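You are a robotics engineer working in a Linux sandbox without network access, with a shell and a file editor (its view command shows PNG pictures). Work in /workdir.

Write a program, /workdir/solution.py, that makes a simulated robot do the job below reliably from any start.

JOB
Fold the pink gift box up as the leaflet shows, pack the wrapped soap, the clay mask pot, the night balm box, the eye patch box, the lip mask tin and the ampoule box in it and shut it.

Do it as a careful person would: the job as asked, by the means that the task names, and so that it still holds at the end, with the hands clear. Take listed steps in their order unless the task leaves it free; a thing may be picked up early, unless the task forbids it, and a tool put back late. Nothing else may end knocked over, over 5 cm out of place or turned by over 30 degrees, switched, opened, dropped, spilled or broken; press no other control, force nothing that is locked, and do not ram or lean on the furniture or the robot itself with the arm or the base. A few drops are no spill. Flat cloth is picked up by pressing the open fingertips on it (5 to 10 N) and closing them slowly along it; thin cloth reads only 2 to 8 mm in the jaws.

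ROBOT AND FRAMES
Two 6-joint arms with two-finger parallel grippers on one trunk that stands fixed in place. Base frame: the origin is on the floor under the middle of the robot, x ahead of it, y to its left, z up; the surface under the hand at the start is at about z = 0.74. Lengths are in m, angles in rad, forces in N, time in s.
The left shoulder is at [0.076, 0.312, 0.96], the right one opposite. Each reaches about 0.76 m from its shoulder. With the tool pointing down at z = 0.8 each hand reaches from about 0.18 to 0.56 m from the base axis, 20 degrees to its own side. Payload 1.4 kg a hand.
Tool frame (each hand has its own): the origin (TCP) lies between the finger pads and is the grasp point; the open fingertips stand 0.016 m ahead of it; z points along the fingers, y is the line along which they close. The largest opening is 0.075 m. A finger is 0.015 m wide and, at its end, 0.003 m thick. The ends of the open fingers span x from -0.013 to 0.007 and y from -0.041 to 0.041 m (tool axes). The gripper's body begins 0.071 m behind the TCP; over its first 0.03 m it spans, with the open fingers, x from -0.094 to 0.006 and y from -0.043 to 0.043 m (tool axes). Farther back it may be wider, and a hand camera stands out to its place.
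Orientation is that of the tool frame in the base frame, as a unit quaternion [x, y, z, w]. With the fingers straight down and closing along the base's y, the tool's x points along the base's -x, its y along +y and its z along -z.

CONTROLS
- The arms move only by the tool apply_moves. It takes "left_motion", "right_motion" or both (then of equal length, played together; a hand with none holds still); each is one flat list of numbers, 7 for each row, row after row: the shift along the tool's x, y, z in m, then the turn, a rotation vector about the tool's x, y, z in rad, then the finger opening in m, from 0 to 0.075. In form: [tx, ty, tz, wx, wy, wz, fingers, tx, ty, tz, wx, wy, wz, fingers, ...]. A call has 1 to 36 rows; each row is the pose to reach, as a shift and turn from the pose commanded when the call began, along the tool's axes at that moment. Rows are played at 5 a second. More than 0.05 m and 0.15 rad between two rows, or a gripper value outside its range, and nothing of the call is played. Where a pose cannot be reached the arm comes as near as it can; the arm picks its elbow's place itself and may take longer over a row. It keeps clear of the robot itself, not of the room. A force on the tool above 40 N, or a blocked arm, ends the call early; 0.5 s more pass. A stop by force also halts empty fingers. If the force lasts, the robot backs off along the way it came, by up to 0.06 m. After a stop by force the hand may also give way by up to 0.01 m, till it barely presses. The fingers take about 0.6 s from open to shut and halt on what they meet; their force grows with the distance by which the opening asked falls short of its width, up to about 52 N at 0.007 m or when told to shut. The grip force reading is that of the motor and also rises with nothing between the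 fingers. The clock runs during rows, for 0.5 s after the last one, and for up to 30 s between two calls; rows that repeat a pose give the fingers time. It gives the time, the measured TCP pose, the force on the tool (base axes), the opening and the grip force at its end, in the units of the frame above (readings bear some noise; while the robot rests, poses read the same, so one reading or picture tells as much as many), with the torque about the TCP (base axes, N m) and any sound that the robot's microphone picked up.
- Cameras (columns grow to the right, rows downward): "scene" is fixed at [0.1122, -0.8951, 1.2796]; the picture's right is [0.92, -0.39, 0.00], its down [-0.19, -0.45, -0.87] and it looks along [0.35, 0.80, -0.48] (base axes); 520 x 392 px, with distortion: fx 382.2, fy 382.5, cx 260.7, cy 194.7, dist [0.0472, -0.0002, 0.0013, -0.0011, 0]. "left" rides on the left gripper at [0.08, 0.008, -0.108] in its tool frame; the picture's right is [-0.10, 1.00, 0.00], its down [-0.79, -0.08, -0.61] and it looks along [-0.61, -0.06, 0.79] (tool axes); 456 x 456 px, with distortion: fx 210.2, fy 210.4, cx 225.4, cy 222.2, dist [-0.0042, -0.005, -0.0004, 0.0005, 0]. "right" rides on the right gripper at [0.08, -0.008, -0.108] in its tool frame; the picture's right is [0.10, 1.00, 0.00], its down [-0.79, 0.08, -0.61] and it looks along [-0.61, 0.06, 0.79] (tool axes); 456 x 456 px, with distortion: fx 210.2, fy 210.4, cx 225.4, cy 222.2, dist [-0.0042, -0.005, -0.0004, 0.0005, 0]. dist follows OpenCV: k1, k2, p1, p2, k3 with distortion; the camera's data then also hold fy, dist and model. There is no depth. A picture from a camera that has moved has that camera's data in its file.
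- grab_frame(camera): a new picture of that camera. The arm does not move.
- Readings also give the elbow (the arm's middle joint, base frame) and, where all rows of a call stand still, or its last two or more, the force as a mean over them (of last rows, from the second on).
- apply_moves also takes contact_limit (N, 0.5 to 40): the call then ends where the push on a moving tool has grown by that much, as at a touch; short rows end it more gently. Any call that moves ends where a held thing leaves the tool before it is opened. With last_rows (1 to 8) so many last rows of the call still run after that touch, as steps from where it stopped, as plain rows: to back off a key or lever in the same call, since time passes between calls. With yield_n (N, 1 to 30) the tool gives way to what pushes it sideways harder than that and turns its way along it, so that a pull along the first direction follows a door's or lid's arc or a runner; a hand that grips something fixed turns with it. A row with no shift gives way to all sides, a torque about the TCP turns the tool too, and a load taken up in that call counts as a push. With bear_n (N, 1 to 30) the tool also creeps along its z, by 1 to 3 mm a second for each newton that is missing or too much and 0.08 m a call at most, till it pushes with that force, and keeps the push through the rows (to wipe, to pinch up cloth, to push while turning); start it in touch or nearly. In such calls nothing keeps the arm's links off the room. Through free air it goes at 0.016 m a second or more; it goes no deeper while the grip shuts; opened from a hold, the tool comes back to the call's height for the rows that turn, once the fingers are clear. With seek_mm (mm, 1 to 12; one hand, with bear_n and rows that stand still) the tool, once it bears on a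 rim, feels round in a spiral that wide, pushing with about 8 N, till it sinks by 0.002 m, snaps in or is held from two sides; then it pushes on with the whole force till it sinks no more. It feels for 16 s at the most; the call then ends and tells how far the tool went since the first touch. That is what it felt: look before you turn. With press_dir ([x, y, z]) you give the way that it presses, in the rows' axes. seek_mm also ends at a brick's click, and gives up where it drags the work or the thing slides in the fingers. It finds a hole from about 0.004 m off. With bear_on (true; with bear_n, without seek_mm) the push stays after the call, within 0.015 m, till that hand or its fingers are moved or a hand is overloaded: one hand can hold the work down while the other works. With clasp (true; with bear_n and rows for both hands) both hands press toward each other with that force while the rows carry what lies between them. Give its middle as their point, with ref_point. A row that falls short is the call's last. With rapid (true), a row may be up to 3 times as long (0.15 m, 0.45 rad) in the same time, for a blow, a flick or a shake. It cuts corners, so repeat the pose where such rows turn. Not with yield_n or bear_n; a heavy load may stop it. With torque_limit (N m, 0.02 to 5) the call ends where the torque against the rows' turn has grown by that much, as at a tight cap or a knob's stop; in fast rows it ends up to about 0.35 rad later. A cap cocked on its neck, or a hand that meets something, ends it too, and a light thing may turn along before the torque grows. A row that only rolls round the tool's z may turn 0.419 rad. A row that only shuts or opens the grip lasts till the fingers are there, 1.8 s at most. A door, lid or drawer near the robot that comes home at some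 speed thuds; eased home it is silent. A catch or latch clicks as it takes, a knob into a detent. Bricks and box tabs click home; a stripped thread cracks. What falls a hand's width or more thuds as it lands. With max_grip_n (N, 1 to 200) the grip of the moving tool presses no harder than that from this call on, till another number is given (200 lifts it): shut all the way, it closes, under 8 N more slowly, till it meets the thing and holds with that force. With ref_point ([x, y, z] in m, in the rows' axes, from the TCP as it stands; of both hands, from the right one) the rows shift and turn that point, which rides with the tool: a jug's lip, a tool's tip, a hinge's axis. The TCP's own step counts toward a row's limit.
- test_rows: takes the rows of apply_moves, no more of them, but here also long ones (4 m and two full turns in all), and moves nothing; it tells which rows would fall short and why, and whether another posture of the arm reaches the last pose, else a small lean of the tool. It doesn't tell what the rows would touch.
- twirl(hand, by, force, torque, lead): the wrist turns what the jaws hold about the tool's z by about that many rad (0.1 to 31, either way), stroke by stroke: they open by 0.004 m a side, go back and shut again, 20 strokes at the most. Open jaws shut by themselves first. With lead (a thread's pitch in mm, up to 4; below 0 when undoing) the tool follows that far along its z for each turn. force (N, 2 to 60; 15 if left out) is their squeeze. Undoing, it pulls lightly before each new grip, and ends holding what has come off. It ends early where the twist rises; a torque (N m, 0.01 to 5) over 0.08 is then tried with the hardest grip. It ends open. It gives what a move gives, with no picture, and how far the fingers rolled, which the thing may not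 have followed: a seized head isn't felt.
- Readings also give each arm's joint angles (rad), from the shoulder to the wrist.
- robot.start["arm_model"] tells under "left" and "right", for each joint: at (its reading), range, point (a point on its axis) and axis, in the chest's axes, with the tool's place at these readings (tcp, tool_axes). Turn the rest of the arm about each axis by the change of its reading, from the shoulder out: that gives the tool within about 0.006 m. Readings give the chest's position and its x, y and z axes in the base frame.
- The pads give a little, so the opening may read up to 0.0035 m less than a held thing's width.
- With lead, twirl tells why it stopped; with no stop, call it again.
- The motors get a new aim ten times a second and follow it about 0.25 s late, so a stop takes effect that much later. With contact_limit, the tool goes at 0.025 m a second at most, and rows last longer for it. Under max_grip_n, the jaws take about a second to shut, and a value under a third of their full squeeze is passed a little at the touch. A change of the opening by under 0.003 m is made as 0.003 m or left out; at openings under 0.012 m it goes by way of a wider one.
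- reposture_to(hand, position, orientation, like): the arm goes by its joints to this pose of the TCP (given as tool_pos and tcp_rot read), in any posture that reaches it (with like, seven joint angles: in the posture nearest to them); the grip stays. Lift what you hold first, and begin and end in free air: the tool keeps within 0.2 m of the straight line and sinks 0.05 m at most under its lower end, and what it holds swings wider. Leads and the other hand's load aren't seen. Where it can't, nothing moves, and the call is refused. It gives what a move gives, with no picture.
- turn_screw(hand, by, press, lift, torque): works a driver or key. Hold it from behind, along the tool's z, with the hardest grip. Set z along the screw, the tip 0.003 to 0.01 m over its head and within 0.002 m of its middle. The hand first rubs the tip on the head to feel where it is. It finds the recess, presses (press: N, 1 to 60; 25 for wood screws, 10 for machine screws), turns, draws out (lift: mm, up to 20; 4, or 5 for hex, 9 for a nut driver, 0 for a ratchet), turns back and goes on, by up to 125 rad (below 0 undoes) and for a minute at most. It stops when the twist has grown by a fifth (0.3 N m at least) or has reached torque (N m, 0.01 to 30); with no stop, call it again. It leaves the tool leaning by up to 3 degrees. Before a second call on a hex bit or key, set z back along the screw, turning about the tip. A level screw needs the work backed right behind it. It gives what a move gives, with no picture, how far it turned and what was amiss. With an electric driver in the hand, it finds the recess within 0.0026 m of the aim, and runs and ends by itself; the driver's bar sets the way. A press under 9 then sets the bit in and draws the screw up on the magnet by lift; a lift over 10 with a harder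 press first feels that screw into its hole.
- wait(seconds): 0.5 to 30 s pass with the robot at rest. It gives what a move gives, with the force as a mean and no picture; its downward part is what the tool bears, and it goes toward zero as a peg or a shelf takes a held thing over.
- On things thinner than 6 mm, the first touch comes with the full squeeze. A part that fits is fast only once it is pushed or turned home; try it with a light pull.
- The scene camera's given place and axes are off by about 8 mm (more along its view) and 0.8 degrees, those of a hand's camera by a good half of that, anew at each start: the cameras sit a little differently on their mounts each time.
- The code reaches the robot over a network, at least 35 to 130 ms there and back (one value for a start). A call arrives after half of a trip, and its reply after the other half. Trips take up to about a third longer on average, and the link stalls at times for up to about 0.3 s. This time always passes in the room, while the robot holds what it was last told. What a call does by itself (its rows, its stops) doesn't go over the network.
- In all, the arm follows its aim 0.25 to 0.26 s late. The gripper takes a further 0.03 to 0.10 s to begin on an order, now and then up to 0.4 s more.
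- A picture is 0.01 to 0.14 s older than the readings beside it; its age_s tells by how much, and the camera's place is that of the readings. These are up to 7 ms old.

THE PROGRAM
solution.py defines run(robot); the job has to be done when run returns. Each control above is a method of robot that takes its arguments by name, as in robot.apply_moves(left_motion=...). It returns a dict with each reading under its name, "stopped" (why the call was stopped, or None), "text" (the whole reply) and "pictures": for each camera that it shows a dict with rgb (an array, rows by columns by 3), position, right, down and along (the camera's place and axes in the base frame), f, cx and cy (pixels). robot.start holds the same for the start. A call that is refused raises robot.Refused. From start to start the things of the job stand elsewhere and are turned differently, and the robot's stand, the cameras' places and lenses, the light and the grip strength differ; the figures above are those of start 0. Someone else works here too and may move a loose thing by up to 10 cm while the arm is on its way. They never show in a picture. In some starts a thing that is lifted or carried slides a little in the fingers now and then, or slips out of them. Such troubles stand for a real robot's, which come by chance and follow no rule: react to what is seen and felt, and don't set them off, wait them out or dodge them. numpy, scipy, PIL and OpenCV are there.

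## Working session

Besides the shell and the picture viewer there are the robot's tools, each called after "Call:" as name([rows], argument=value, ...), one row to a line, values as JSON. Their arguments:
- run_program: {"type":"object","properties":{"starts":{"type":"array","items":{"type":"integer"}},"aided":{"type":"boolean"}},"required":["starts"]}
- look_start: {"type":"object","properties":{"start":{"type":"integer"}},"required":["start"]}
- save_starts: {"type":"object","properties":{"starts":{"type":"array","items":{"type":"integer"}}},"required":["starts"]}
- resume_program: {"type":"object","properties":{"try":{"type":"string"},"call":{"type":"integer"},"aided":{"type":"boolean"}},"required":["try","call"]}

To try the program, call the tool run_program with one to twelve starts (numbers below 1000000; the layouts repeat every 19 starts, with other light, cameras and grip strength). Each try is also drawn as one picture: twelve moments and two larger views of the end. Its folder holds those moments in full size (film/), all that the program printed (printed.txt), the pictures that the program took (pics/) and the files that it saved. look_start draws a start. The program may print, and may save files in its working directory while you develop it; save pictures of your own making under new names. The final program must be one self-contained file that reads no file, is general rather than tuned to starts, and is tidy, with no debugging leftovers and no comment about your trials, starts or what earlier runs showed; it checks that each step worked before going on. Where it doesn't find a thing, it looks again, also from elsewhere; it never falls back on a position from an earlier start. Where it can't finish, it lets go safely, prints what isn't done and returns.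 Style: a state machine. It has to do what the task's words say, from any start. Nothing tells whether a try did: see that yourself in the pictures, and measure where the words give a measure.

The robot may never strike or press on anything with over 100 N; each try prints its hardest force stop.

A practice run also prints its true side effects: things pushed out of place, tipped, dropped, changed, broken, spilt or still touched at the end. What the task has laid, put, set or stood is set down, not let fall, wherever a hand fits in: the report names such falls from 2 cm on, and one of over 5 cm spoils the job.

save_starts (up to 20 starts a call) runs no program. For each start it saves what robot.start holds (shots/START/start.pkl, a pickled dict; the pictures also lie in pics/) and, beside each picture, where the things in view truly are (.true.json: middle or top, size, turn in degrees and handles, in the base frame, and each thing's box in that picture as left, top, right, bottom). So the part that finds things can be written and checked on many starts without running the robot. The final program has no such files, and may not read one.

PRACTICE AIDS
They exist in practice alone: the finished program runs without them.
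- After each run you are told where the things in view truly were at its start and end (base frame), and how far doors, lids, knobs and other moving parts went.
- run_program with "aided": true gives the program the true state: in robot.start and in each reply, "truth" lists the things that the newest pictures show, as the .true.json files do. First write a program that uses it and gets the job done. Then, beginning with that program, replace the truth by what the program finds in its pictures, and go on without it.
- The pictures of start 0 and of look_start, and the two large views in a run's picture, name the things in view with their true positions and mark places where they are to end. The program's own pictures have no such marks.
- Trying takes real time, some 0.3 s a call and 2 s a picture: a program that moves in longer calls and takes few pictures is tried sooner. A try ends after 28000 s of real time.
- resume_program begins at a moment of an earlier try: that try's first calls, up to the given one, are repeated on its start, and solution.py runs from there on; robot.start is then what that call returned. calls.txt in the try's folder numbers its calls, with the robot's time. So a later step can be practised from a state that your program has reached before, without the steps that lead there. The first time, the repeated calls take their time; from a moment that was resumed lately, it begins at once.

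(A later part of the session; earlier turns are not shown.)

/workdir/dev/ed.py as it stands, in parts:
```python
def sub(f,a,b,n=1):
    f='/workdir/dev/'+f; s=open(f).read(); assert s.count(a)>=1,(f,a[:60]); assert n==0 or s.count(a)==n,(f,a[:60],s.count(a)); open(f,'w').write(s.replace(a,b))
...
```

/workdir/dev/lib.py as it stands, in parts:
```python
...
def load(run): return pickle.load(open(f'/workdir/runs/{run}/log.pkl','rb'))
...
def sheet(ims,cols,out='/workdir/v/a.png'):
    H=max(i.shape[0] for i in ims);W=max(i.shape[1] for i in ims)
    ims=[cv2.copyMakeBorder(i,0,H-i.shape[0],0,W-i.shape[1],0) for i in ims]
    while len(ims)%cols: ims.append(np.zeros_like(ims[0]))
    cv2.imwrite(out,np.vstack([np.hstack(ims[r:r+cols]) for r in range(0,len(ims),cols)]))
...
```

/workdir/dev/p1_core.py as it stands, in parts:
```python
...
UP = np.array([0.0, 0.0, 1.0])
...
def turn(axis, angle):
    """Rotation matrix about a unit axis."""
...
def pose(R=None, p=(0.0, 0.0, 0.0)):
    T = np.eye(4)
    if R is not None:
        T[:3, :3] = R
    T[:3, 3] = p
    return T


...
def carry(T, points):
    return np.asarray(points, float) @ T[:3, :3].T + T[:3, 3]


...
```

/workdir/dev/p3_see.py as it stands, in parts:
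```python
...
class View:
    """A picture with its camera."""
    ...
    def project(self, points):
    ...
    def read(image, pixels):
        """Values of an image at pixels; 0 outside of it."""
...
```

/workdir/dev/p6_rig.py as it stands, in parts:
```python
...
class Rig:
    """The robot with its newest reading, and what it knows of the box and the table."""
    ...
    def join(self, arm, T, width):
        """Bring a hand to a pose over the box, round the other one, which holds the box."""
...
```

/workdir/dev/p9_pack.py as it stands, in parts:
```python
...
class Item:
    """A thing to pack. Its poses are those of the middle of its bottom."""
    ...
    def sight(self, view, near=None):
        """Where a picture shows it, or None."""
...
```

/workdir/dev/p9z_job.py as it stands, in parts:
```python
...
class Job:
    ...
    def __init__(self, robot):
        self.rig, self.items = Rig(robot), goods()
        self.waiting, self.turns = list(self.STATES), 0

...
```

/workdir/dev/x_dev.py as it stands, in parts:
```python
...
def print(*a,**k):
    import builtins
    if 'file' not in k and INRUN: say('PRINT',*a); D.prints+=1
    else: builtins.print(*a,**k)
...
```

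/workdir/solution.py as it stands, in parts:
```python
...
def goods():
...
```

```bash
cd /workdir; cat dev/p6_rig.py; cat dev/x_dev.py; cat dev/keep_e065.py
```

```text
# ---------------------------------------------------------------- looking and making room

SPOTS = (("lid", -0.2), ("floor", -0.04), ("floor", 0.04), ("front", 0.1), ("inner", 0.165))
TIPS = ((0, 0), (18, 0), (34, 0), (-20, 0), (0, 18), (0, -18), (0, 34), (0, -34), (25, 25), (25, -25))
GAZE = np.array([0.024, 0.0, 0.156])    # middle of what a hand's camera sees best, tool frame


def heading(degrees):
    return np.array([math.cos(math.radians(degrees)), math.sin(math.radians(degrees)), 0.0])


def upright(degrees, tip_forward=0.0, tip_aside=0.0):
    """Fingers down with the camera side towards a heading, or tipped away from the camera,
    or to its side."""
    return axes(-UP, heading(degrees)) @ rot_exp(np.radians([tip_aside, -tip_forward, 0.0]))


def places(x, y, yaw):
    """Motions on the table, as an array of poses."""
    x, y, yaw = np.broadcast_arrays(x, y, yaw)
    T = np.tile(np.eye(4), x.shape + (1, 1))
    T[..., 0, 0], T[..., 0, 1], T[..., 0, 3] = np.cos(yaw), -np.sin(yaw), x
    T[..., 1, 0], T[..., 1, 1], T[..., 1, 3] = np.sin(yaw), np.cos(yaw), y
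    return T


class Way:
    """A way of doing a step: the arm, its farthest poses for the box at the origin, what speaks
    against it, and whatever else the step needs."""
    elbow = 0.0                         # how far the elbow has to be bent at the first pose
    point = None                        # where it presses the box on the table
    own = beside = slice(None)          # the poses of its own and of the other arm that meet

    def __init__(self, arm, poses, cost=0.0, **details):
        self.arm, self.poses, self.cost = arm, np.array(poses), cost
        self.__dict__.update(details)

    def reached(self, T, spare):
        """For each of some places of the box, whether the arm reaches all of the poses."""
        good = self.arm.kin.solve(T @ self.poses[0])[:, 2] > self.elbow + 8 * spare
        if self.point is not None:
            good &= self.arm.rig.room.bears(T, [self.point], 0.02 + self.width / 2)
        for target in self.poses:
            good[good] = self.arm.reaches(T[good] @ target, spare)
        return good

    def price(self, T):
        return self.cost + 0.3 * self.arm.effort(T @ self.poses[0])


class Rig:
    """The robot with its newest reading, and what it knows of the box and the table."""

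    def __init__(self, robot):
        self.robot, self.reading, self.heard = robot, dict(robot.start), ""
        self.estimate, self.room = Estimate(), None
        self.unseen = None                  # the arm and the stroke whose outcome isn't seen yet
        self.tries, self.dice = collections.Counter(), np.random.default_rng(0)
        self.arms = {hand: Arm(self, hand) for hand in HANDS}
        self.left, self.right = self.arms.values()

    def call(self, name, **arguments):
        reply = getattr(self.robot, name)(**arguments)
        self.reading, self.heard = self.reading | reply, self.heard + (reply.get("heard") or "")
        return reply

    def picture(self, camera):
        return self.call("grab_frame", camera=camera)["pictures"][camera]

    @property
    def box(self):
        return self.estimate.box

    @property
    def place(self):
        """Motion from the box at the origin to where it stands."""
        return places(*self.estimate.mean[:3])

    @property
    def model(self):
        """The box as it is folded now, at the origin."""
        return self.box.moved(0, 0, 0)

    def view(self, camera):
        picture = self.picture(camera)
        view = View(picture) if camera == "scene" else self.arms[camera].view(picture)
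        view.correct(view.gain @ self.estimate.mean[ERRORS[camera]])
        for hand in set(HANDS) - {camera}:
            self.arms[hand].hide(view)
        return view

    def face(self, arm, point, avoid=None):
        """Bring a hand's camera over a point, or as near to that as it gets."""
        inward = unit((arm.kin.base - point) * [1, 1, 0])
        ways = [(degrees, tip, back) for degrees in range(0, 360, 15) for tip in (0, 15, 30)
                for back in (0, 0.05, 0.1, 0.15, -0.05)]
        poses = np.array([tool_at(point + back * inward, upright(degrees, tip), GAZE)
                          for degrees, tip, back in ways])
        cost = arm.effort(poses) + [0.02 * tip + 20 * abs(back) for _, tip, back in ways]
        if avoid is not None:
            cost += 5 * np.maximum(poses[:, :3, 0] @ avoid[:3, 0], 0)
        self.reach(arm, poses[np.argmin(cost + 100 * ~arm.reaches(poses))])

    def look(self, arm, at=(0.0, 0.0), groups=()):
        """Look at the box from over a point of it, and from elsewhere if that doesn't do."""
        self.estimate.loosen(0.01, *CREASES)
        if abs(arm.other.goal[1, 3] - self.box.y) < 0.3:
            self.park(arm.other)
        for attempt in range(4):
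            self.face(arm, carry(self.box.frame(), [*at, 0.0]), arm.goal if attempt else None)
            views = [self.view(arm.hand), self.view("scene")]
            if attempt > 1:
                self.estimate.find(views[1])
            if self.estimate.update_widely(views, groups):
                return
            self.estimate.disturb(0.02)
        raise Trouble("the box isn't seen as expected")

    def glance(self, arm):
        """From where a hand is about to work, make sure of where the box stands."""
        before = self.place
        self.estimate.disturb(0.004)
        seen = self.estimate.update([self.view(arm.hand), self.view("scene")])
        shift, angle = apart(before, self.place)
        if not seen or shift > 0.02 or angle > 0.15:
            raise Trouble("the box isn't where it was")

    def review(self):
        """See what the last stroke has done."""
        if self.unseen:
            arm, stroke = self.unseen
            self.estimate.disturb(0.008)
            self.estimate.loosen(0.07, *[name for name in CREASES if any(
                self.estimate.angle(crease) > 5 for crease in lineage(name)[:-1])])
            self.look(arm, stroke.watched, stroke.outcomes)
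            self.unseen = None

    def holds(self, spots=SPOTS, later=(), width=0.0):
        """The ways to press on the box with the fingertips, where it lies on the table, clear
        of its panels as they are now and as they will be folded later."""
        model, found = self.model, []
        rims, frames = np.vstack([model.folded(f).rims() for f in ({}, *later)]), model.frames()
        tips = [tip for tip in TIPS if not (width and tip[1])]
        for (name, v), u in itertools.product(spots, (0.0, -0.05, 0.05)):
            if carry(frames[name], [u, v, 0.0])[2] > TABLE + 0.006:
                continue
            point = np.array([u, v, TABLE + CARD])
            for degrees, tip in itertools.product(range(0, 360, 20), tips):
                T = tool_at(point, upright(degrees, *tip))
                if not touches([shifted(T, k * UP) for k in (0, 0.02, 0.04)], width, rims, 0.009):
                    asked = shifted(T, -0.04 * T[:3, 2] * [1, 1, 0])    # as the wrist gives way
                    found += [Way(arm, [T, shifted(T, 0.08 * UP), asked], point=point, width=width,
                                  cost=0.06 * math.hypot(*tip) + 10 * abs(u), own=slice(0, 3, 2))
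                              for arm in self.arms.values()]
        return found

    def team(self, ways, helps, T, spare, limit):
        """For a place of the box, the best of some ways of doing a step and the best of each group
        of ways for the other hand to help, if less than a limit speaks against the whole."""
        best, helpers = None, {}
        for way in sorted(ways, key=lambda way: way.cost):
            price, team, other = way.price(T), [way], way.arm.other
            for n, group in enumerate(helps):
                if price >= limit:
                    break
                if (other, n) not in helpers:
                    poses = T @ np.array([each.poses for each in group])
                    good = (np.array([each.arm is other for each in group])
                            & (self.room.at(self.room.inside, poses[:, 0, :3, 3]) > 0.025 + spare))
                    good[good] = other.reaches(poses[good], spare).all(1)
                    helpers[other, n] = ([*itertools.compress(group, good)],
                                         other.kin.balls(poses[good, group[0].own]))
                group, balls = helpers[other, n]
                if not group:
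                    price = np.inf
                    break
                gaps = arms_apart(way.arm.kin.balls(T @ way.poses[group[0].beside]), balls)
                costs = np.where(gaps > 0.006 + spare / 2, 250 * np.maximum(0.03 - gaps, 0)
                                 + [each.cost for each in group], np.inf)
                price, team = price + costs.min(), team + [group[int(np.argmin(costs))]]
            if price < limit:
                limit, best = price, team
        return limit, best

    def choose(self, ways, helps, footing, goals, fares, spare, limit=np.inf):
        """Of some places of the box, in the order of what it costs to get there, the best one for
        a step: what speaks against it, the place, and the ways to work there."""
        T, best = places(*goals.T), (limit, None, None)
        able = (np.array([way.reached(T, spare) for way in ways]) & self.room.bears(T, footing, spare)
                & (self.room.leeway(self.model, T) > 0.008 + spare))
        found = 0
        for k in np.flatnonzero(able.any(0))[:400]:
            if fares[k] + 2 > best[0] or found > 60:
                break
            price, team = self.team([*itertools.compress(ways, able[:, k])], helps, T[k], spare,
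                                    best[0] - fares[k])
            best = (price + fares[k], goals[k], team) if team else best
            found += best[0] < np.inf
        return best

    def station(self, ways, helps=(), footing=(), unrest=0.0):
        """See to it that the box stands where one of some ways of doing a step is in reach,
        together with one way of each group of helps, and with the points of footing over the
        table; unrest speaks against its present place. It gives the best ways, or None."""
        for _ in range(5 if ways and all(helps) else 0):
            now = self.estimate.mean[:3].copy()
            price, _, team = min((self.choose(ways, helps, footing, now[None], [unrest + fare], spare)
                                  for spare, fare in ((0.008, 0), (0.0, 3))), key=lambda best: best[0])
            for spare, step in ((0.016, 0.03), (0.008, 0.02), (0.003, 0.013)):
                shifts = np.array(np.meshgrid(*[step * scale * np.arange(-count, count + 1) for
                                                scale, count in ((1, 9), (1.5, 8), (8, 5))]))
                shifts = shifts.reshape(3, -1).T
                fares = 3 + 15 * np.linalg.norm(shifts * [1, 1, 0.2], axis=1)
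                order = np.argsort(fares)[1:]
                order = order[fares[order] + 2 < price]
                order = order[self.room.passable(self.model, now, shifts[order])]
                goal = self.choose(ways, helps, footing, now + shifts[order], fares[order], spare,
                                   price)[1]
                if goal is not None:
                    break
            if goal is None:
                return team
            self.slide(goal)
            unrest = 0.0
        return None

    def fly(self, arm, T, width=OPEN, height=0.1):
        """Bring a hand to a pose in free air, as high as it takes to pass over the box."""
        rims = self.box.rims()
        for height in np.arange(height, 0.24, 0.04):
            since, over = arm.lifted(arm.goal, height), arm.lifted(T, height)
            if not touches(arm.route(over, since)[1:-1] or [over], OPEN, rims, 0.015):
                break
        arm.rise(height)
        arm.travel(over, width)
        if over is not T:
            arm.move(T)

    def park(self, arm):
        """Bring a hand to where it waits, and the other one too if that is in its way."""
        if arm.free_to(arm.berth):
            self.fly(arm, arm.berth)
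        else:
            self.withdraw()

    def withdraw(self):
        """Bring both hands to where they wait, from wherever they are."""
        for arm in [self.left, self.right] * 8:
            if apart(arm.goal, arm.berth)[0] > 0.001:
                with contextlib.suppress(Halt):
                    if carry(arm.goal, TIP)[2] > TABLE + 0.08 and arm.free_to(arm.berth):
                        self.fly(arm, arm.berth)
                        continue
                with contextlib.suppress(Halt):
                    arm.back_out()

    def clear_for(self, arm, poses):
        """Take the other hand out of the way of one that is to go to some poses."""
        over = [arm.lifted(T, 0.1) for T in (arm.goal, poses[0])]
        if arm.gap(over + arm.route(poses[0]) + list(poses)) < 0.025:
            self.park(arm.other)

    def reach(self, arm, T, width=OPEN):
        """Bring a hand to a pose over the box."""
        self.clear_for(arm, [T])
        self.fly(arm, T, width, 0.07)

    def join(self, arm, T, width):
        """Bring a hand to a pose over the box, round the other one, which holds the box."""
        arm.rise(0.1)
        enough = min(0.015, arm.gap([T]) - 0.002, arm.gap([arm.goal]) - 0.002)
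        away = unit((arm.kin.base - arm.other.kin.base) + (T - arm.other.goal)[:3, 3] * [3, 3, 0])
        shifts = [far * turn(UP, angle) @ away + up * UP for far in (0.06, 0.12, 0.18)
                  for up in (0.02, 0.08) for angle in (0.0, 0.8, -0.8)]
        detours = [[]] + [[shifted(T, way)] for way in shifts] + [
            [shifted(arm.goal, way), shifted(T, way)] for way in shifts] + [[arm.berth]]
        for stops in detours:
            legs = zip([*stops, T], [arm.goal, *stops])
            if all(arm.reaches(end) and arm.gap(arm.route(end, since)) > enough
                   for end, since in legs):
                break
        for stop in (*stops, T):
            arm.travel(stop, width)

    def pin(self, hold, force=12.0):
        """Press the box on the table, or take it by a side."""
        arm, (T, over) = hold.arm, self.place @ hold.poses[:2]
        if hold.point is None:
            self.reach(arm, over, 0.04)
            arm.move(T, step=0.02, hold=1)
            arm.settle(0.003)
            arm.move(width=0, hold=2, max_grip_n=20)
        else:
            self.reach(arm, over, hold.width)
            arm.bear(T, carry(self.place, hold.point), force)
            if T[2, 2] < -0.99:
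                arm.feel(TIP, TABLE + CARD)

    def unpin(self, hold):
        if hold.point is None:
            hold.arm.move(width=0.04, hold=1, max_grip_n=200)
        else:
            hold.arm.lift_off()
        over = shifted(hold.arm.goal, 0.065 * UP)
        if hold.arm.gap([over]) > 0.008:
            hold.arm.move(over)
        else:
            self.withdraw()
< truncated lines 311-335 >
...3 * abs(pitch) + 10 * abs(along))
                              for arm in self.arms.values()]
        return found

    def slide(self, goal):
        """Move the box on the table, as far towards a goal as one hand gets."""
        now = self.estimate.mean[:3].copy()
        stops = np.linspace(now, goal, int(np.linalg.norm((goal - now) * [1, 1, 0.2]) / 0.012) + 2)
        path, handles = places(*stops.T), self.handles()
        ways = handles or self.holds([("floor", 0.0), ("lid", -0.17)], width=OPEN)
        counts = [np.cumprod(way.reached(path, 0.0)).sum() for way in ways]
        count, way = max(zip(counts, ways), key=lambda item: (item[0], -item[1].price(path[0])))
        if count < 2:
            raise Trouble("the box is out of reach")
        self.clear_for(way.arm, path[[0, count // 2, count - 1]] @ way.poses[1])
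        (self.haul if handles else self.drag)(way, path[:count])
        self.estimate.mean[:3] = stops[count - 1]
        self.estimate.disturb(0.015)
        self.look(way.arm)

    def haul(self, handle, path):
        """Move the box by a side."""
        self.pin(handle)
        handle.arm.move(*path @ shifted(handle.poses[0], 0.002 * UP), hold=1)
        handle.arm.settle(0.003)
        self.unpin(handle)

    def drag(self, hold, path):
        """Move the box with the open fingertips pressed on it."""
        arm, point, T = hold.arm, hold.point, hold.poses[0]
        self.pin(hold, 13.0)
        way = carry(path[-1], point) - carry(path[0], point)
        friction = -4 * way / (np.linalg.norm(way) + 0.01)
        for part in np.array_split(path, len(path) // 8 + 1):
            arm.move(*[arm.pressing(P @ T, carry(P, point), 13 * UP + friction) for P in part])
            arm.keep(part[-1] @ T, 13)
        for _ in range(3):
            if apart(path[-1] @ T, arm.tool())[0] > 0.006:
                arm.move(hold=1)
                arm.keep(path[-1] @ T, 13)
        arm.lift_off()


# ---- development harness
import pickle, os, copy, time, io, inspect, traceback
np.set_printoptions(linewidth=220,suppress=True,precision=3)
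INRUN='runs' in os.getcwd()
LOG=open('log.txt','w') if INRUN else None
NAMES={'right side':'near','left side':'far','front wall':'front','wall top':'top','inner wall':'inner','back wall':'back','lid':'lid','lid flap':'flap','right lid wing':'near wing','left lid wing':'far wing','right front ear':'near front ear','left front ear':'far front ear','right back ear':'near back ear','left back ear':'far back ear'}
ITEMS=['wrapped soap','clay mask pot','night balm box','eye patch box','lip mask tin','ampoule box']
CHEAT=False; RESUME=None; UNTIL=None; MAXT=3000; MAXFAIL=4
class D:
    n=0; log={}; T={}; fresh=[]; tag=''; prints=0; fails=0
class Enough(Exception): pass
def say(*a): print(f'#{D.n}',*a,file=LOG,flush=True)
def print(*a,**k):
    import builtins
    if 'file' not in k and INRUN: say('PRINT',*a); D.prints+=1
    else: builtins.print(*a,**k)
_call=Rig.call
def _note(rig,r):
    if r.get('truth'): D.fresh=[t['name'].replace('pink gift box ','') for t in r['truth']]
    for t in r.get('truth') or []: D.T[t['name'].replace('pink gift box ','')]=t
    D.log[D.n]=dict(last={k:v for k,v in rig.reading.items() if k not in('pictures','truth','arm_model')},T=dict(D.T),fresh=list(D.fresh),pics=dict(r.get('pictures') or {}),tag=D.tag,aim={h:a.aim for h,a in rig.arms.items()},mem={'tag':D.tag})
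def _logged(rig,name,**kw):
    if rig.reading['time']>MAXT: raise Enough('time')
    r=_call(rig,name,**kw); D.n+=1; _note(rig,r)
    if name not in('grab_frame','test_rows'):
        f=inspect.currentframe().f_back; who=[]
        while f and len(who)<2:
            if f.f_code.co_name not in('move','call','main','run','<module>','<genexpr>','_perform') and not (f.f_code.co_name=='play' and isinstance(f.f_locals.get('self'),Arm)): who.append(f.f_code.co_name)
            f=f.f_back
        for h in HANDS:
            if h+'_motion' in kw: st(rig.arms[h],'  '+'<'.join(who))
    if name=='apply_moves' and 'out of reach' in r['text']: say('SHORT',[x for x in r['text'].split('\n') if 'out of reach' in x][0][55:])
    if r.get('stopped'): say('STOP',r['stopped'][:110])
    if r.get('heard'): say('SOUND',r['heard'])
    return r
Rig.call=_logged
def truebox():
    b=D.T['pink gift box']; return Box(b['centre'][0],b['centre'][1],np.radians((b['yaw']+360)%360-180),{v:np.radians(D.T[k]['now']) for k,v in NAMES.items() if k in D.T})
def short(n): return ''.join(w[0] if i or ' ' in n else w for i,w in enumerate(n.split()))
def truth():
    if 'pink gift box' not in D.T: return ''
    b=D.T['pink gift box']
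    return f"[{b['centre'][0]*1000:.0f} {b['centre'][1]*1000:.0f} {(b['centre'][2]-0.741)*1000:.0f} y{(b['yaw']+360)%360-180:.0f} t{b['tilt']}] "+' '.join(f"{short(v)}={D.T[k]['now']:.0f}" for k,v in NAMES.items() if k in D.fresh and abs(D.T[k]['now'])>0.7)
def st(arm,tag=''):
    T=arm.tool(); say(tag,arm.hand[0],'tip',((carry(T,TIP)-[0,0,TABLE])*1000).round().astype(int),'err',((carry(T,TIP)-carry(arm.goal,TIP))*1000).round().astype(int),f"w {arm.get('gripper_width')*1000:.1f} g {arm.get('grip_force'):.0f} F",np.round(arm.get('force')).astype(int),truth())
class _P(pickle.Pickler):
    def persistent_id(s,o): return o.__name__ if isinstance(o,type) and globals().get(o.__name__) is o and o.__module__==__name__ else None
class _U(pickle.Unpickler):
    def persistent_load(s,i): return globals()[i]
def Pick(o):
    f=io.BytesIO(); _P(f).dump(o); return f.getvalue()
def Unpick(b): return _U(io.BytesIO(b)).load()
def snap(job):
    rig=job.rig; robot=rig.robot; keep=rig.reading; rig.robot=None
    rig.reading={k:v for k,v in keep.items() if k not in('pictures','truth')}
    D.log[D.n]['state']=Pick(job); rig.robot=robot; rig.reading=keep
_turn=Job.take_turn
def _take_turn(job):
    if UNTIL and job.waiting[0][1]==UNTIL: raise Enough('until')
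    snap(job); D.tag=job.waiting[0][1]; say('TURN',D.tag,job.turns,f"t={job.rig.reading['time']:.0f}"); before=D.prints; _turn(job)
    D.fails=D.fails+1 if D.prints>before else 0
    if D.fails>=MAXFAIL: raise Enough('troubles')
Job.take_turn=_take_turn
_perform0=perform
def _perform(rig,plan,kinds,*a,**k):
    def told(box,*kind):
        s=plan(box,*kind)
        if box.x!=0: say('STROKE',type(s).__name__,[n for n in PANELS if hasattr(s,'outcomes') and n in s.outcomes[0][0]],kind)
        return s
    t=time.time(); ok=_perform0(rig,told,kinds,*a,**k)
    if not ok: say('NOROOM',f'{time.time()-t:.0f}s')
    return ok
perform=_perform
_slide=Rig.slide
def _logged_slide(rig,goal):
    say('SLIDE','by %.0f %.0f %.0f'%tuple((goal-rig.estimate.mean[:3])*[1000,1000,57.3]),'haul' if rig.handles() else 'drag'); _slide(rig,goal)
Rig.slide=_logged_slide
def main(job): job.run()
def run(robot):
    if RESUME:
        L=pickle.load(open(f'/workdir/runs/{RESUME[0]}/log.pkl','rb')); D.n=RESUME[1]; e=L[D.n]; D.T=dict(e['T']); D.fresh=e['fresh']
        D.log={0:L[0],D.n:e}; job=Unpick(e['state']); job.rig.robot=robot; job.waiting=list(Job.STATES[-len(job.waiting):]); del L
    else:
        job=Job(robot); _note(job.rig,robot.start); D.log[0]['start']={k:v for k,v in robot.start.items() if k!='pictures'}
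    try: main(job)
    except (Trouble,Enough) as e: say('END',repr(e))
    except Exception: say('CRASH',traceback.format_exc())
    finally: say('FIN',f"t={job.rig.reading['time']:.0f}",truth()); pickle.dump(D.log,open('log.pkl','wb'))
_update=Estimate.update
def _logged_update(E,views,groups=()):
    before=Pick((E,[(v.camera,v.given,v.pivot,v.gain,np.packbits(v.free>0)) for v in views],list(groups))); t=time.time()
    mean0,cov0=E.mean.copy(),E.cov.copy()
    ok=_update(E,views,groups); D.log[D.n].setdefault('updates',[]).append(before); o=''
    if 'pink gift box' in D.T:
        b=truebox(); c=carry(E.box.frame(),[0,0.002,0]); o=f"err {np.array([(c[0]-b.x)*1000,(c[1]-b.y)*1000,np.degrees(E.mean[2]-b.yaw)]).round(1)} "
        o+=' '.join(f"{short(v)} {E.angle(v):.0f}/{D.T[k]['now']:.0f}{'' if k in D.fresh else '?'}" if k in D.T else f"{short(v)} {E.angle(v):.0f}/-" for k,v in NAMES.items() if abs(E.angle(v))>2.5 or abs(D.T.get(k,{}).get('now',0))>2.5)
    else: o=' '.join(f"{short(v)} {E.angle(v):.0f}" for v in NAMES.values() if abs(E.angle(v))>2.5)
    bad=False
    if 'pink gift box' in D.T and D.n>0:
        wrong=[v for k,v in NAMES.items() if k in D.fresh and v not in('top','inner') and abs(E.angle(v)-D.T[k]['now'])>10]
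        bad=not ok or wrong or np.hypot(c[0]-b.x,c[1]-b.y)>0.013 or ('inner wall' in D.fresh and abs(E.angle('top')+E.angle('inner')-np.degrees(b.folds['top']+b.folds['inner']))>14)
    say('GLANCE' if inspect.currentframe().f_back.f_code.co_name=='glance' else 'LOOK','BAD' if bad else 'good',ok,f'{E.agreement:.2f} at {E.mean[0]:.3f} {E.mean[1]:.3f} {np.degrees(E.mean[2]):.0f}',o,f'{time.time()-t:.1f}s')
    if bad and CHEAT:
        E.mean,E.cov=mean0,cov0
        c=carry(b.frame(),[0,-0.002,0]); E.place(Box(c[0],c[1],b.yaw),0.003)
        for k,v in NAMES.items():
            if k in D.fresh: E.assume(v,np.radians(D.T[k]['now']),0.03)
        return True
    return ok
Estimate.update=_logged_update
def tv(*names):
    inv={v:k for k,v in NAMES.items()}
    return ' '.join(f"{short(n)}={D.T[inv[n]]['now']:.1f}{'' if inv[n] in D.fresh else '?'}" for n in names if inv[n] in D.T)
def local(arm):
    return (carry(inverse(truebox().frame()),carry(arm.tool(),TIP))*1000+[0,2,0]).round().astype(int)
RESUME=('053_start5',634,586)
class Hoist:
    def __init__(s,box,wing,pitch):
        s.box,s.wing=box,wing; s.sign=PANELS[wing].out[0]
        F=box.frame()[:3,:3]; s.inward=-s.sign*F[:,0]
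        s.axes=F@upright(-90,-pitch)
        s.axes=turn(F[:,1],-s.sign*math.radians(3))@s.axes
    def pose(s,back,lid):
        T=s.box.folded({'back':math.radians(back),'lid':math.radians(lid)}).frames()[s.wing]
        return tool_at(carry(T,[s.sign*0.1235,-0.2405,0]),s.axes,[0.001,0,0.009])
    def path(s,*stops):
        return [s.pose(*p) for a,b in zip(stops,stops[1:]) for p in np.linspace(a,b,int(np.abs(np.subtract(a,b)).max()/5)+2)[1:]]
    def poses(s): return [s.pose(0,0),shifted(s.pose(0,0),0.07*UP),s.pose(45,0),s.pose(92,0),s.pose(45,42),shifted(s.pose(42,20),0.05*UP)]
class Horn:
    """The hand leans outward astride the front wall: the outer finger backs the wall, and the inner
    one guides the flap in, like a shoehorn."""

    def __init__(self, box, along, side, pitch):
        crease = Crease(box, "front", along)
        self.pose = tool_at(crease.point - 0.0044 * crease.out + 0.042 * UP,
                            crease.grip(60, side, pitch))
        self.away = shifted(self.pose, 0.06 * crease.way(70))

    def poses(self):
        return [self.pose, shifted(self.pose, 0.06 * UP), self.away]

    def take(self, arm):
        arm.rig.reach(arm, self.poses()[1], 0.04)
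        arm.move(self.pose, step=0.02, hold=1)
        arm.settle()
        arm.move(width=0.013, hold=2, max_grip_n=5)


class Shut:
    """The shut fingers get behind the lid's end, carry it over and press it down."""

    def __init__(self, box, along, side, lean, pitch):
        self.box, self.along, self.lean = box, along, lean
        self.crease = Crease(box, "back", along)
        self.axes = self.crease.grip(90 - lean, side, pitch)
        self.first = math.degrees(box.folds["back"] + box.folds["lid"])

    def pose(self, slant, clear=0.0):
        """For an angle of the lid over the table behind the box."""
        back = np.interp(slant, [self.first, 98], [math.degrees(self.box.folds["back"]), 90])
        edge = self.crease.at(0.052, back) + 0.142 * self.crease.way(slant)
        depth = np.interp(slant, [130, 160], [0.035, 0.025])
        return tool_at(edge - depth * self.crease.way(max(slant, 90 - self.lean))
                       + (0.003 + clear) * self.crease.way(max(slant, 90 - self.lean) - 90), self.axes)

    def approach(self):
        T = self.pose(self.first, 0.022)
        return [shifted(T, -0.07 * T[:3, 2]), T]

    def path(self, first, last):
        return list(map(self.pose, np.linspace(first, last, int((last - first) / 4) + 2)))

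    def poses(self):
        return self.approach() + self.path(self.first, 182)[::-4]
SQ={(side,pitch):0.1*abs(pitch)+3*(side<0) for side in (1,-1) for pitch in (0,15,-15,28,-28)}
def true_item(item):
    t=D.T[item.name]; item.place=pose(turn(UP,math.radians(t['yaw'])),[*t['centre'][:2],t['foot_top_z'][0]])
def main(rig,extra):
    E=rig.estimate
    def show(arm): say('S',local(arm),f"w {arm.get('gripper_width')*1000:.0f}",np.round(arm.get('force')),tv('back','lid','flap','near wing','far wing','top'))
    swing_up(rig,'flap',0,98,96); E.disturb(0.01); rig.look(rig.right,(0,-0.22),[choices(3,flap=(30,80))]); snap(rig,1)
    for k in range(3):
        if np.hypot(E.mean[0]-0.37,E.mean[1]+0.06)>0.02: rig.slide(np.array([0.37,-0.06,0.1]))
    snap(rig,1)
    for name in ('near back ear','far back ear'):
        arm=held_stroke(rig,name,lambda box,*k:Squeeze(box,name,*k),SQ,rig.holds([('floor',0.036),('floor',0)]),12)
        show(arm); E.disturb(0.005); rig.look(arm,(0,-0.05),[[{name:a} for a in np.radians(np.arange(60,110,4))]])
    snap(rig,1)
    way=Way(rig.right,Hoist(rig.model,'far wing',0).poses(),kind=('far wing',0))
    gap=lambda h:arms_apart(rig.right.kin.balls(rig.place@way.poses),rig.left.kin.balls(rig.place@h.poses))
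    hold=max([h for h in rig.holds([('floor',0.036)],[{'back':math.radians(91)}]) if h.arm is rig.left and h.reached(rig.place[None],0)[0]],key=gap)
    say(way.kind,hold.point,gap(hold))
    rig.pin(hold,14); R=way.arm; S=Hoist(rig.box,*way.kind)
    rig.join(R,shifted(S.pose(0,0),0.07*UP),0.04); E.disturb(0.006); E.update([rig.view('right'),rig.view('scene')]); S=Hoist(rig.box,*way.kind); R.move(shifted(S.pose(0,0),0.03*UP),hold=1); R.settle(); R.move(S.pose(0,0),step=0.015,hold=1); show(R)
    R.move(width=0,hold=2,max_grip_n=4); show(R); R.trim=R.trim+0.005*UP
    stops=[(0,0),(25,0),(50,0),(65,0),(78,0),(45,0)]
    for a,b in zip(stops,stops[1:]): R.move(*S.path(a,b),hold=1); show(R)
    R.move(width=0.016,hold=1,max_grip_n=200); R.move(shifted(R.goal,-0.05*S.axes[:,2])); show(R)
    rig.unpin(hold)
    E.disturb(0.005); rig.look(rig.left,(0,-0.03),[choices(5,back=(0,70),lid=(-10,20))]); snap(rig,1)
    items=goods()
    for it in items: true_item(it)
    for it in items:
        for k in range(4):
            true_item(it); grip,goal,final=plan_carry(rig,it,items); arm=grip.arm; was=it.place
            say(it.name,arm.hand,grip.cost,final,goal[:3,3])
            rig.reach(arm,it.place@grip.poses[1]); rig.picture(arm.hand); true_item(it)
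            if apart(was,it.place)[0]>0.005: continue
            take(rig,it,grip); put(rig,grip,goal); it.place=goal; rig.picture(arm.hand)
            if final: break
    E.disturb(0.005); rig.look(rig.left,(0,0.0)); snap(rig,1)
    for it in items: say(it.name,carry(inverse(truebox().frame()),D.T[it.name]['centre'])*1000+[0,2,0])
```

```bash
cd /workdir; cat > /tmp/it1.py <<'EOF'
exec(open('/workdir/dev/lib.py').read())
ims=[]
for k in (0,1,2,3):
    L=load(f'070_start{k}')
    print(k,[ (n,list(L[n]['pics']),[x for x in L[n] if x not in('last','T','fresh','pics','tag','aim','mem')]) for n in L if L[n]['pics']][:12])
    for n in (5,7):
        if n in L and 'left' in L[n]['pics']:
            ims.append(L[n]['pics']['left']['rgb'][...,::-1].copy())
sheet(ims,4)
EOF
python3 /tmp/it1.py; ls runs | tail -20; sed -n 305,340p dev/p6_rig.py
```

```text
0 [(0, ['scene', 'right', 'left'], ['start', 'state', 'updates']), (2, ['right'], []), (3, ['scene'], ['updates']), (5, ['left'], ['tray']), (7, ['left'], ['tray']), (10, ['right'], []), (11, ['scene'], ['updates']), (23, ['right'], []), (24, ['scene'], ['updates']), (26, ['right'], []), (27, ['scene'], ['updates']), (41, ['right'], [])]
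1 [(0, ['scene', 'right', 'left'], ['start', 'state', 'updates']), (2, ['right'], []), (3, ['scene'], ['updates']), (5, ['left'], ['tray']), (7, ['left'], ['tray']), (20, ['right'], []), (21, ['scene'], ['updates']), (23, ['right'], []), (24, ['scene'], ['updates']), (39, ['right'], []), (40, ['scene'], ['updates']), (50, ['right'], [])]
2 [(0, ['scene', 'right', 'left'], ['start', 'state', 'updates']), (2, ['right'], []), (3, ['scene'], ['updates']), (5, ['left'], ['tray']), (7, ['left'], ['tray']), (24, ['right'], []), (25, ['scene'], ['updates']), (37, ['right'], []), (38, ['scene'], ['updates']), (40, ['right'], []), (41, ['scene'], ['updates']), (55, ['right'], [])]
3 [(0, ['scene', 'right', 'left'], ['start', 'state', 'updates']), (2, ['right'], []), (3, ['scene'], ['updates']), (5, ['left'], ['tray']), (7, ['left'], ['tray']), (10, ['right'], []), (11, ['scene'], ['updates']), (22, ['right'], []), (23, ['scene'], ['updates']), (25, ['right'], []), (26, ['scene'], ['updates']), (37, ['right'], [])]
065_start5
066_start5
067_start5
068_start5
069_start5
070_start0
070_start1
070_start2
070_start3
070_start7
070_start8
071_start0
072_start0
072_start1
072_start2
072_start3
072_start4
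072_start6
072_start7
072_start8
            hold.arm.lift_off()
        over = shifted(hold.arm.goal, 0.065 * UP)
        if hold.arm.gap([over]) > 0.008:
            hold.arm.move(over)
        else:
            self.withdraw()

    def let_go(self):
        """After a mishap, open both hands a little and bring them back to where they wait."""
        for arm in self.arms.values():
            arm.resume()
            with contextlib.suppress(Halt):
                arm.move(width=min(arm.get("gripper_width") + 0.02, OPEN), hold=2, max_grip_n=200)
        self.withdraw()

    def handles(self, later=()):
        """The ways to take the box by a side that stands, clear of its other panels as they are
        now and as they will be folded later."""
        model, found = self.model, []
        for name in ("near", "far"):
            angle = math.degrees(model.folds[name])
            own = [panel for panel in PANELS if name in lineage(panel)]
            rims = np.vstack([model.folded(folds).rims(*own) for folds in ({}, *later)])
            for side, pitch, along in itertools.product(
                    (1, -1) if angle > 70 else (), (0, 18, -18, 35, -35), (0.0, 0.025, -0.025)):
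                crease = Crease(model, name, along)
                T = tool_at(crease.at(crease.length - 0.02, angle), crease.grip(angle, side, pitch))
                poses = [T, shifted(T, 0.07 * UP)]
                if (not touches(poses, 0.04, rims, 0.009)
                        and along * (T[:3, 0] @ crease.axis) > -0.001):
                    found += [Way(arm, poses, 0.03 * abs(pitch) + 10 * abs(along))
                              for arm in self.arms.values()]
        return found

    def slide(self, goal):
        """Move the box on the table, as far towards a goal as one hand gets."""
```

View /workdir/v/a.png

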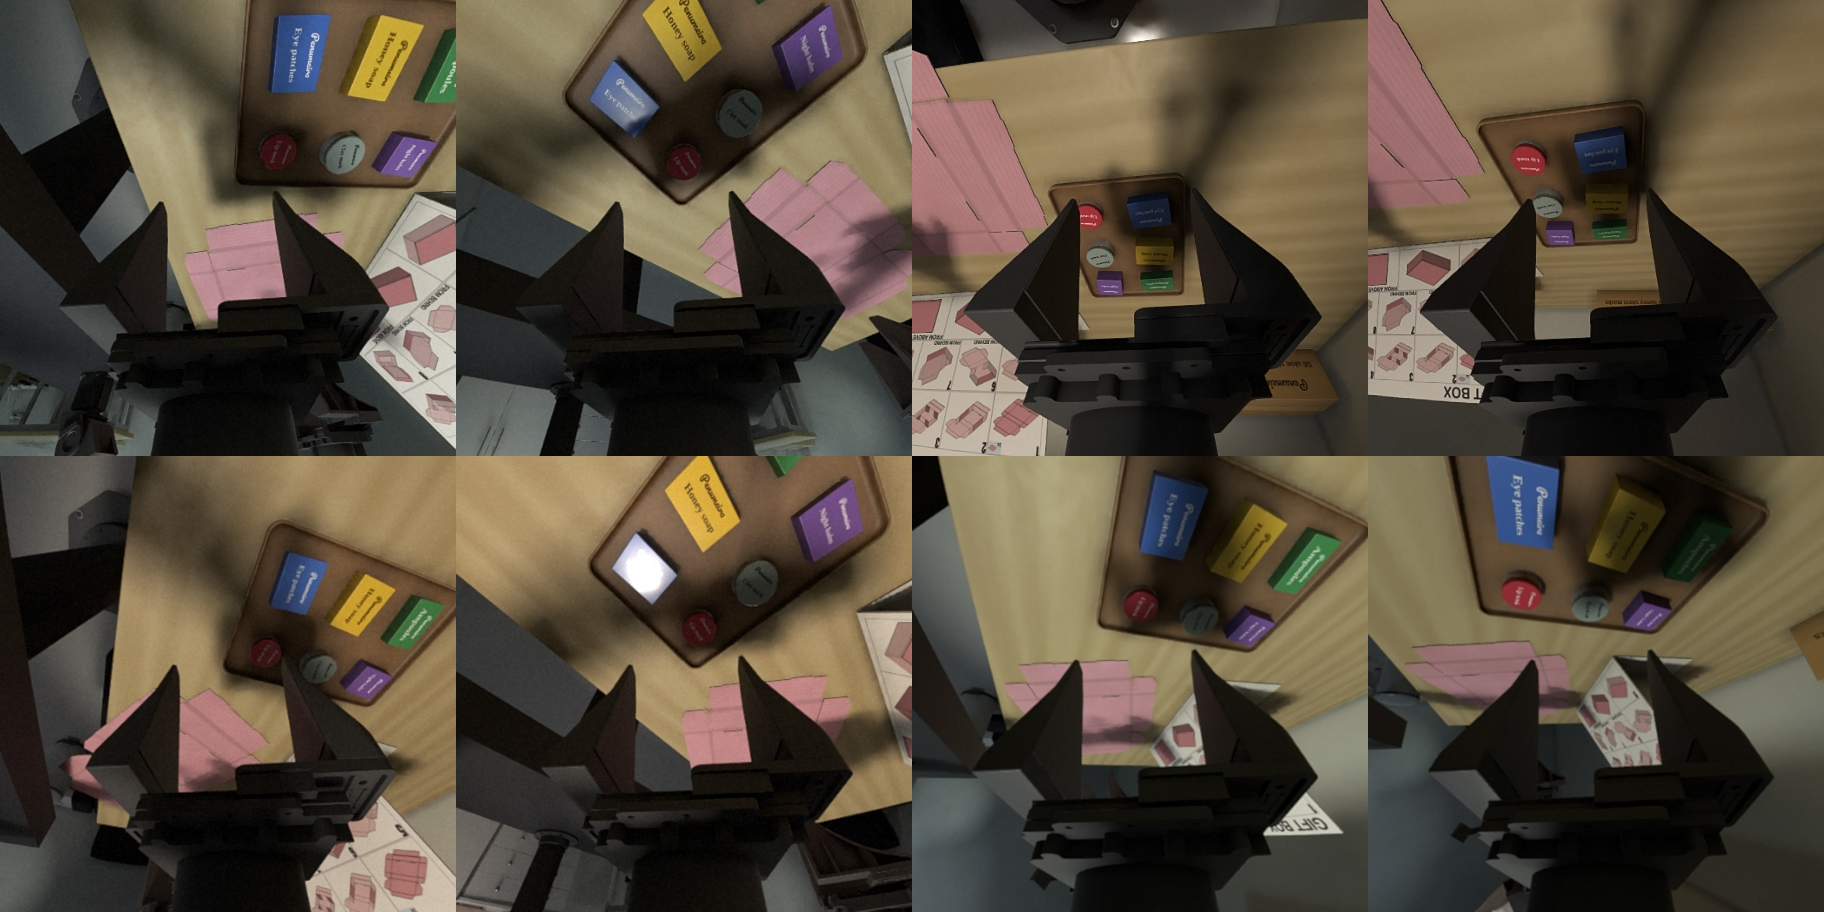

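```bash
cd /workdir; python3 - <<'EOF'
exec(open('/workdir/dev/ed.py').read())
sub('/workdir/dev/p9z_job.py','self.rig, self.items = Rig(robot), goods()\n','self.rig = Rig(robot)\n        self.items = [Item(self.rig, *details) for details in GOODS]\n')
EOF
cat > /tmp/it2.py <<'EOF'
exec(open('/workdir/dev/lib.py').read())
data=pickle.load(open('/tmp/items.pkl','rb'))
print(len(data),data[0].keys(),data[0]['truth'] if len(str(data[0]['truth']))<1500 else list(data[0]['truth'].items())[:2])
EOF
python3 /tmp/it2.py; cat dev/ed.py; ls /tmp/*.py | head -50
```

```text
49 dict_keys(['run', 'n', 'cam', 'pic', 'pose', 'free', 'truth', 'box']) {'wrapped soap': {'name': 'wrapped soap', 'centre': [0.517, 0.177, 0.755], 'size': [0.06, 0.042, 0.022], 'yaw': -103.0, 'tilt': 0, 'foot_top_z': [0.744, 0.766]}, 'clay mask pot': {'name': 'clay mask pot', 'centre': [0.505, 0.088, 0.755], 'size': [0.046, 0.046, 0.022], 'yaw': -86.0, 'tilt': 0, 'foot_top_z': [0.744, 0.766]}, 'night balm box': {'name': 'night balm box', 'centre': [0.585, 0.077, 0.755], 'size': [0.046, 0.046, 0.022], 'yaw': -104.0, 'tilt': 0, 'foot_top_z': [0.744, 0.766]}, 'eye patch box': {'name': 'eye patch box', 'centre': [0.438, 0.188, 0.754], 'size': [0.056, 0.044, 0.02], 'yaw': -94.0, 'tilt': 0, 'foot_top_z': [0.744, 0.764]}, 'lip mask tin': {'name': 'lip mask tin', 'centre': [0.426, 0.099, 0.753], 'size': [0.042, 0.042, 0.018], 'yaw': -107.0, 'tilt': 0, 'foot_top_z': [0.744, 0.762]}, 'ampoule box': {'name': 'ampoule box', 'centre': [0.597, 0.166, 0.753], 'size': [0.06, 0.034, 0.018], 'yaw': -95.0, 'tilt': 0, 'foot_top_z': [0.744, 0.762]}}
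def sub(f,a,b,n=1):
    f='/workdir/dev/'+f; s=open(f).read(); assert s.count(a)>=1,(f,a[:60]); assert n==0 or s.count(a)==n,(f,a[:60],s.count(a)); open(f,'w').write(s.replace(a,b))
def between(f,a,b,new):
    f='/workdir/dev/'+f; s=open(f).read(); assert s.count(a)==1,(f,a,s.count(a)); i=s.index(a); j=s.index(b,i+1) if b else len(s); open(f,'w').write(s[:i]+new+s[j:])
/tmp/a.py
/tmp/b.py
/tmp/dry.py
/tmp/e.py
/tmp/ed1.py
/tmp/fit.py
/tmp/fit2.py
/tmp/fit3.py
/tmp/hoist.py
/tmp/it1.py
/tmp/it2.py
/tmp/mk.py
/tmp/p9_old.py
/tmp/room.py
/tmp/room2.py
/tmp/shut.py
/tmp/t.pyTraceback (most recent call last):
  File "<stdin>", line 2, in <module>
  File "<string>", line 2, in sub
FileNotFoundError: [Errno 2] No such file or directory: '/workdir/dev//workdir/dev/p9z_job.py'
```

```bash
cd /workdir; python3 - <<'EOF'
exec(open('/workdir/dev/ed.py').read())
sub('p9z_job.py','self.rig, self.items = Rig(robot), goods()\n','self.rig = Rig(robot)\n        self.items = [Item(self.rig, *details) for details in GOODS]\n')
EOF
cat > /tmp/it2.py <<'EOF'
exec(open('/workdir/dev/lib.py').read())
data=pickle.load(open('/tmp/items.pkl','rb'))
items=[Item(None,*g) for g in GOODS]
def tpose(t): return pose(turn(UP,math.radians(t['yaw'])),[*t['centre'][:2],t['foot_top_z'][0]])
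ims=[]
for d in data:
    v=View(d['pic'],d['cam']); v.pose=d['pose']; v.free=np.unpackbits(d['free'])[:v.free.size].reshape(v.free.shape).astype(np.float32)
    im=cv2.resize((255*(v.rgb[...,::-1]/255.)**0.7).astype(np.uint8),None,fx=1.5,fy=1.5)
    o=[];cnt=0
    for it in items:
        if it.name not in d['truth']: continue
        t=tpose(d['truth'][it.name]); px=v.project(carry(t,it.rim))
        vis=v.read(v.free,px).mean()
        s=it.sight(v)
        cv2.polylines(im,[np.int32(px*1.5)],True,(255,255,255),1)
        if s is not None:
            cv2.polylines(im,[np.int32(v.project(carry(s,it.rim))*1.5)],True,(0,0,255),1)
            dy=(np.degrees(math.atan2(s[1,0],s[0,0])-math.atan2(t[1,0],t[0,0]))+it.period/2)%it.period-it.period/2
            o.append(f"{it.name[:4]} {(s[0,3]-t[0,3])*1000:.0f},{(s[1,3]-t[1,3])*1000:.0f},{dy*(not it.is_round):.0f}")
        elif vis>0.7: o.append(it.name[:4]+' MISS')
        cnt+=vis>0.7
    print(d['run'],d['n'],d['cam'],cnt,' | '.join(o))
    if cnt>=4: ims.append(im)
print(len(ims)); sheet(ims[::max(1,len(ims)//6)][:6],3)
EOF
python3 /tmp/it2.py
```

```text
072_start0 6 scene 4 lip  MISS | eye  MISS | clay 0,-4,-0 | wrap MISS
072_start0 62 scene 4 lip  MISS | eye  MISS | clay -1,-6,-0 | wrap MISS
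072_start0 180 right 3 clay 3,4,-0 | nigh 1,-3,-16 | ampo 2,-4,-10
072_start0 209 right 3 clay 1,-1,-0 | nigh MISS | ampo MISS
072_start0 388 left 2 lip  3,-1,0 | eye  -2,-8,-26 | clay 101,-473,-0 | wrap 5,2,-14
072_start0 760 right 3 clay 1,-1,-0 | nigh MISS | ampo MISS
072_start0 894 right 4 clay 0,0,-0 | wrap 7,13,-2 | nigh MISS | ampo MISS
072_start0 1059 right 6 lip  MISS | eye  MISS | clay MISS | wrap MISS | nigh MISS | ampo MISS
072_start1 6 scene 3 lip  5,-3,0 | eye  MISS | clay 139,-514,0 | wrap 6,1,3
072_start1 78 scene 3 clay -2,-3,0 | nigh MISS | ampo MISS
072_start1 224 right 4 lip  2,3,0 | eye  -0,-3,-21 | clay 2,-0,0 | wrap MISS
072_start1 252 right 4 lip  2,3,0 | eye  4,13,-18 | clay -1,-1,0 | wrap MISS
072_start1 342 right 3 lip  1,1,0 | eye  3,10,-4 | clay 1,-1,0 | wrap MISS
072_start1 436 right 2 lip  3,-0,0 | clay 4,-3,0 | nigh 11,1,12
072_start3 6 scene 3 lip  6,11,0 | eye  MISS | clay 150,-394,-0 | wrap 7,10,-23
072_start3 23 scene 2 clay MISS | nigh MISS
072_start3 335 right 4 lip  0,6,0 | eye  1,13,6 | clay 1,7,-0 | wrap -4,-6,-30 | nigh 3,11,-32 | ampo -3,9,-38
072_start3 354 right 4 lip  1,6,0 | eye  1,13,6 | clay 0,6,-0 | wrap -5,-5,-30 | nigh 4,10,-31 | ampo -1,8,-20
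072_start3 383 left 5 lip  6,10,0 | clay 7,10,-0 | wrap MISS | nigh MISS | ampo 12,16,-4
072_start3 403 left 5 lip  3,5,0 | eye  -3,5,-24 | clay 2,4,-0 | wrap MISS | nigh -7,3,31 | ampo MISS
072_start3 592 left 1 clay -1,1,-0 | nigh -1,-3,-14
072_start3 698 right 3 lip  7,10,0 | clay 10,10,-0 | nigh 18,17,-2 | ampo MISS
072_start4 6 right 2 clay 0,-2,-0 | nigh MISS
072_start4 24 scene 2 nigh MISS | ampo MISS
072_start4 68 scene 5 lip  MISS | eye  MISS | clay -2,-5,-0 | wrap MISS | ampo MISS
072_start4 205 right 3 lip  2,2,0 | clay 2,-1,-0 | wrap MISS | ampo 7,11,-14
072_start4 408 right 1 clay 0,-4,-0
072_start4 426 right 3 lip  -3,-1,0 | clay -1,-2,-0 | wrap -4,-17,-17 | nigh -1,1,-33 | ampo -4,-8,-23
072_start4 440 right 1 clay -1,-0,-0
072_start4 497 left 5 lip  2,2,0 | eye  MISS | clay -1,-2,-0 | wrap MISS | ampo MISS
072_start6 6 right 3 clay 8,8,0 | nigh 0,-1,-26 | ampo 7,4,-20
072_start6 6 scene 4 lip  MISS | eye  MISS | clay 5,0,0 | wrap MISS
072_start6 51 scene 4 lip  MISS | eye  MISS | clay 2,-3,0 | wrap MISS
072_start6 472 right 3 lip  5,5,0 | clay 5,3,0 | nigh 11,6,-5
072_start6 494 left 1 eye  4,2,-7 | nigh -3,-3,34
072_start6 755 left 3 lip  12,7,0 | clay 12,4,0 | nigh 20,10,9 | ampo MISS
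072_start7 6 scene 5 lip  MISS | eye  MISS | clay -4,-4,0 | wrap MISS | ampo 2,15,-18
072_start7 73 scene 4 lip  MISS | eye  MISS | clay MISS | wrap MISS
072_start7 200 right 2 clay 0,5,0 | nigh -3,1,-24
072_start7 397 right 4 lip  4,3,-0 | clay 3,3,0 | nigh 1,2,35 | ampo MISS
072_start7 420 left 4 lip  4,-1,-0 | eye  4,4,-21 | wrap MISS | ampo 11,1,-2
072_start7 471 left 3 lip  6,-0,-0 | clay 7,-2,0 | nigh MISS | ampo 20,-3,-69
072_start7 657 right 3 clay 6,6,0 | wrap 2,-8,-27 | nigh 13,11,19 | ampo MISS
072_start7 785 left 3 lip  8,1,0 | clay 9,0,0 | nigh MISS | ampo 20,-2,-72
072_start7 1010 right 2 lip  3,4,0 | clay 3,4,0 | nigh -2,-1,-41
072_start8 6 scene 5 lip  MISS | eye  MISS | clay -0,2,0 | wrap MISS | ampo MISS
072_start8 36 scene 6 lip  MISS | eye  MISS | clay -1,4,0 | wrap MISS | nigh MISS | ampo MISS
072_start8 81 right 4 clay 2,1,0 | wrap 3,14,-14 | nigh MISS | ampo MISS
072_start8 416 right 3 clay 5,3,0 | nigh MISS | ampo MISS
21
```

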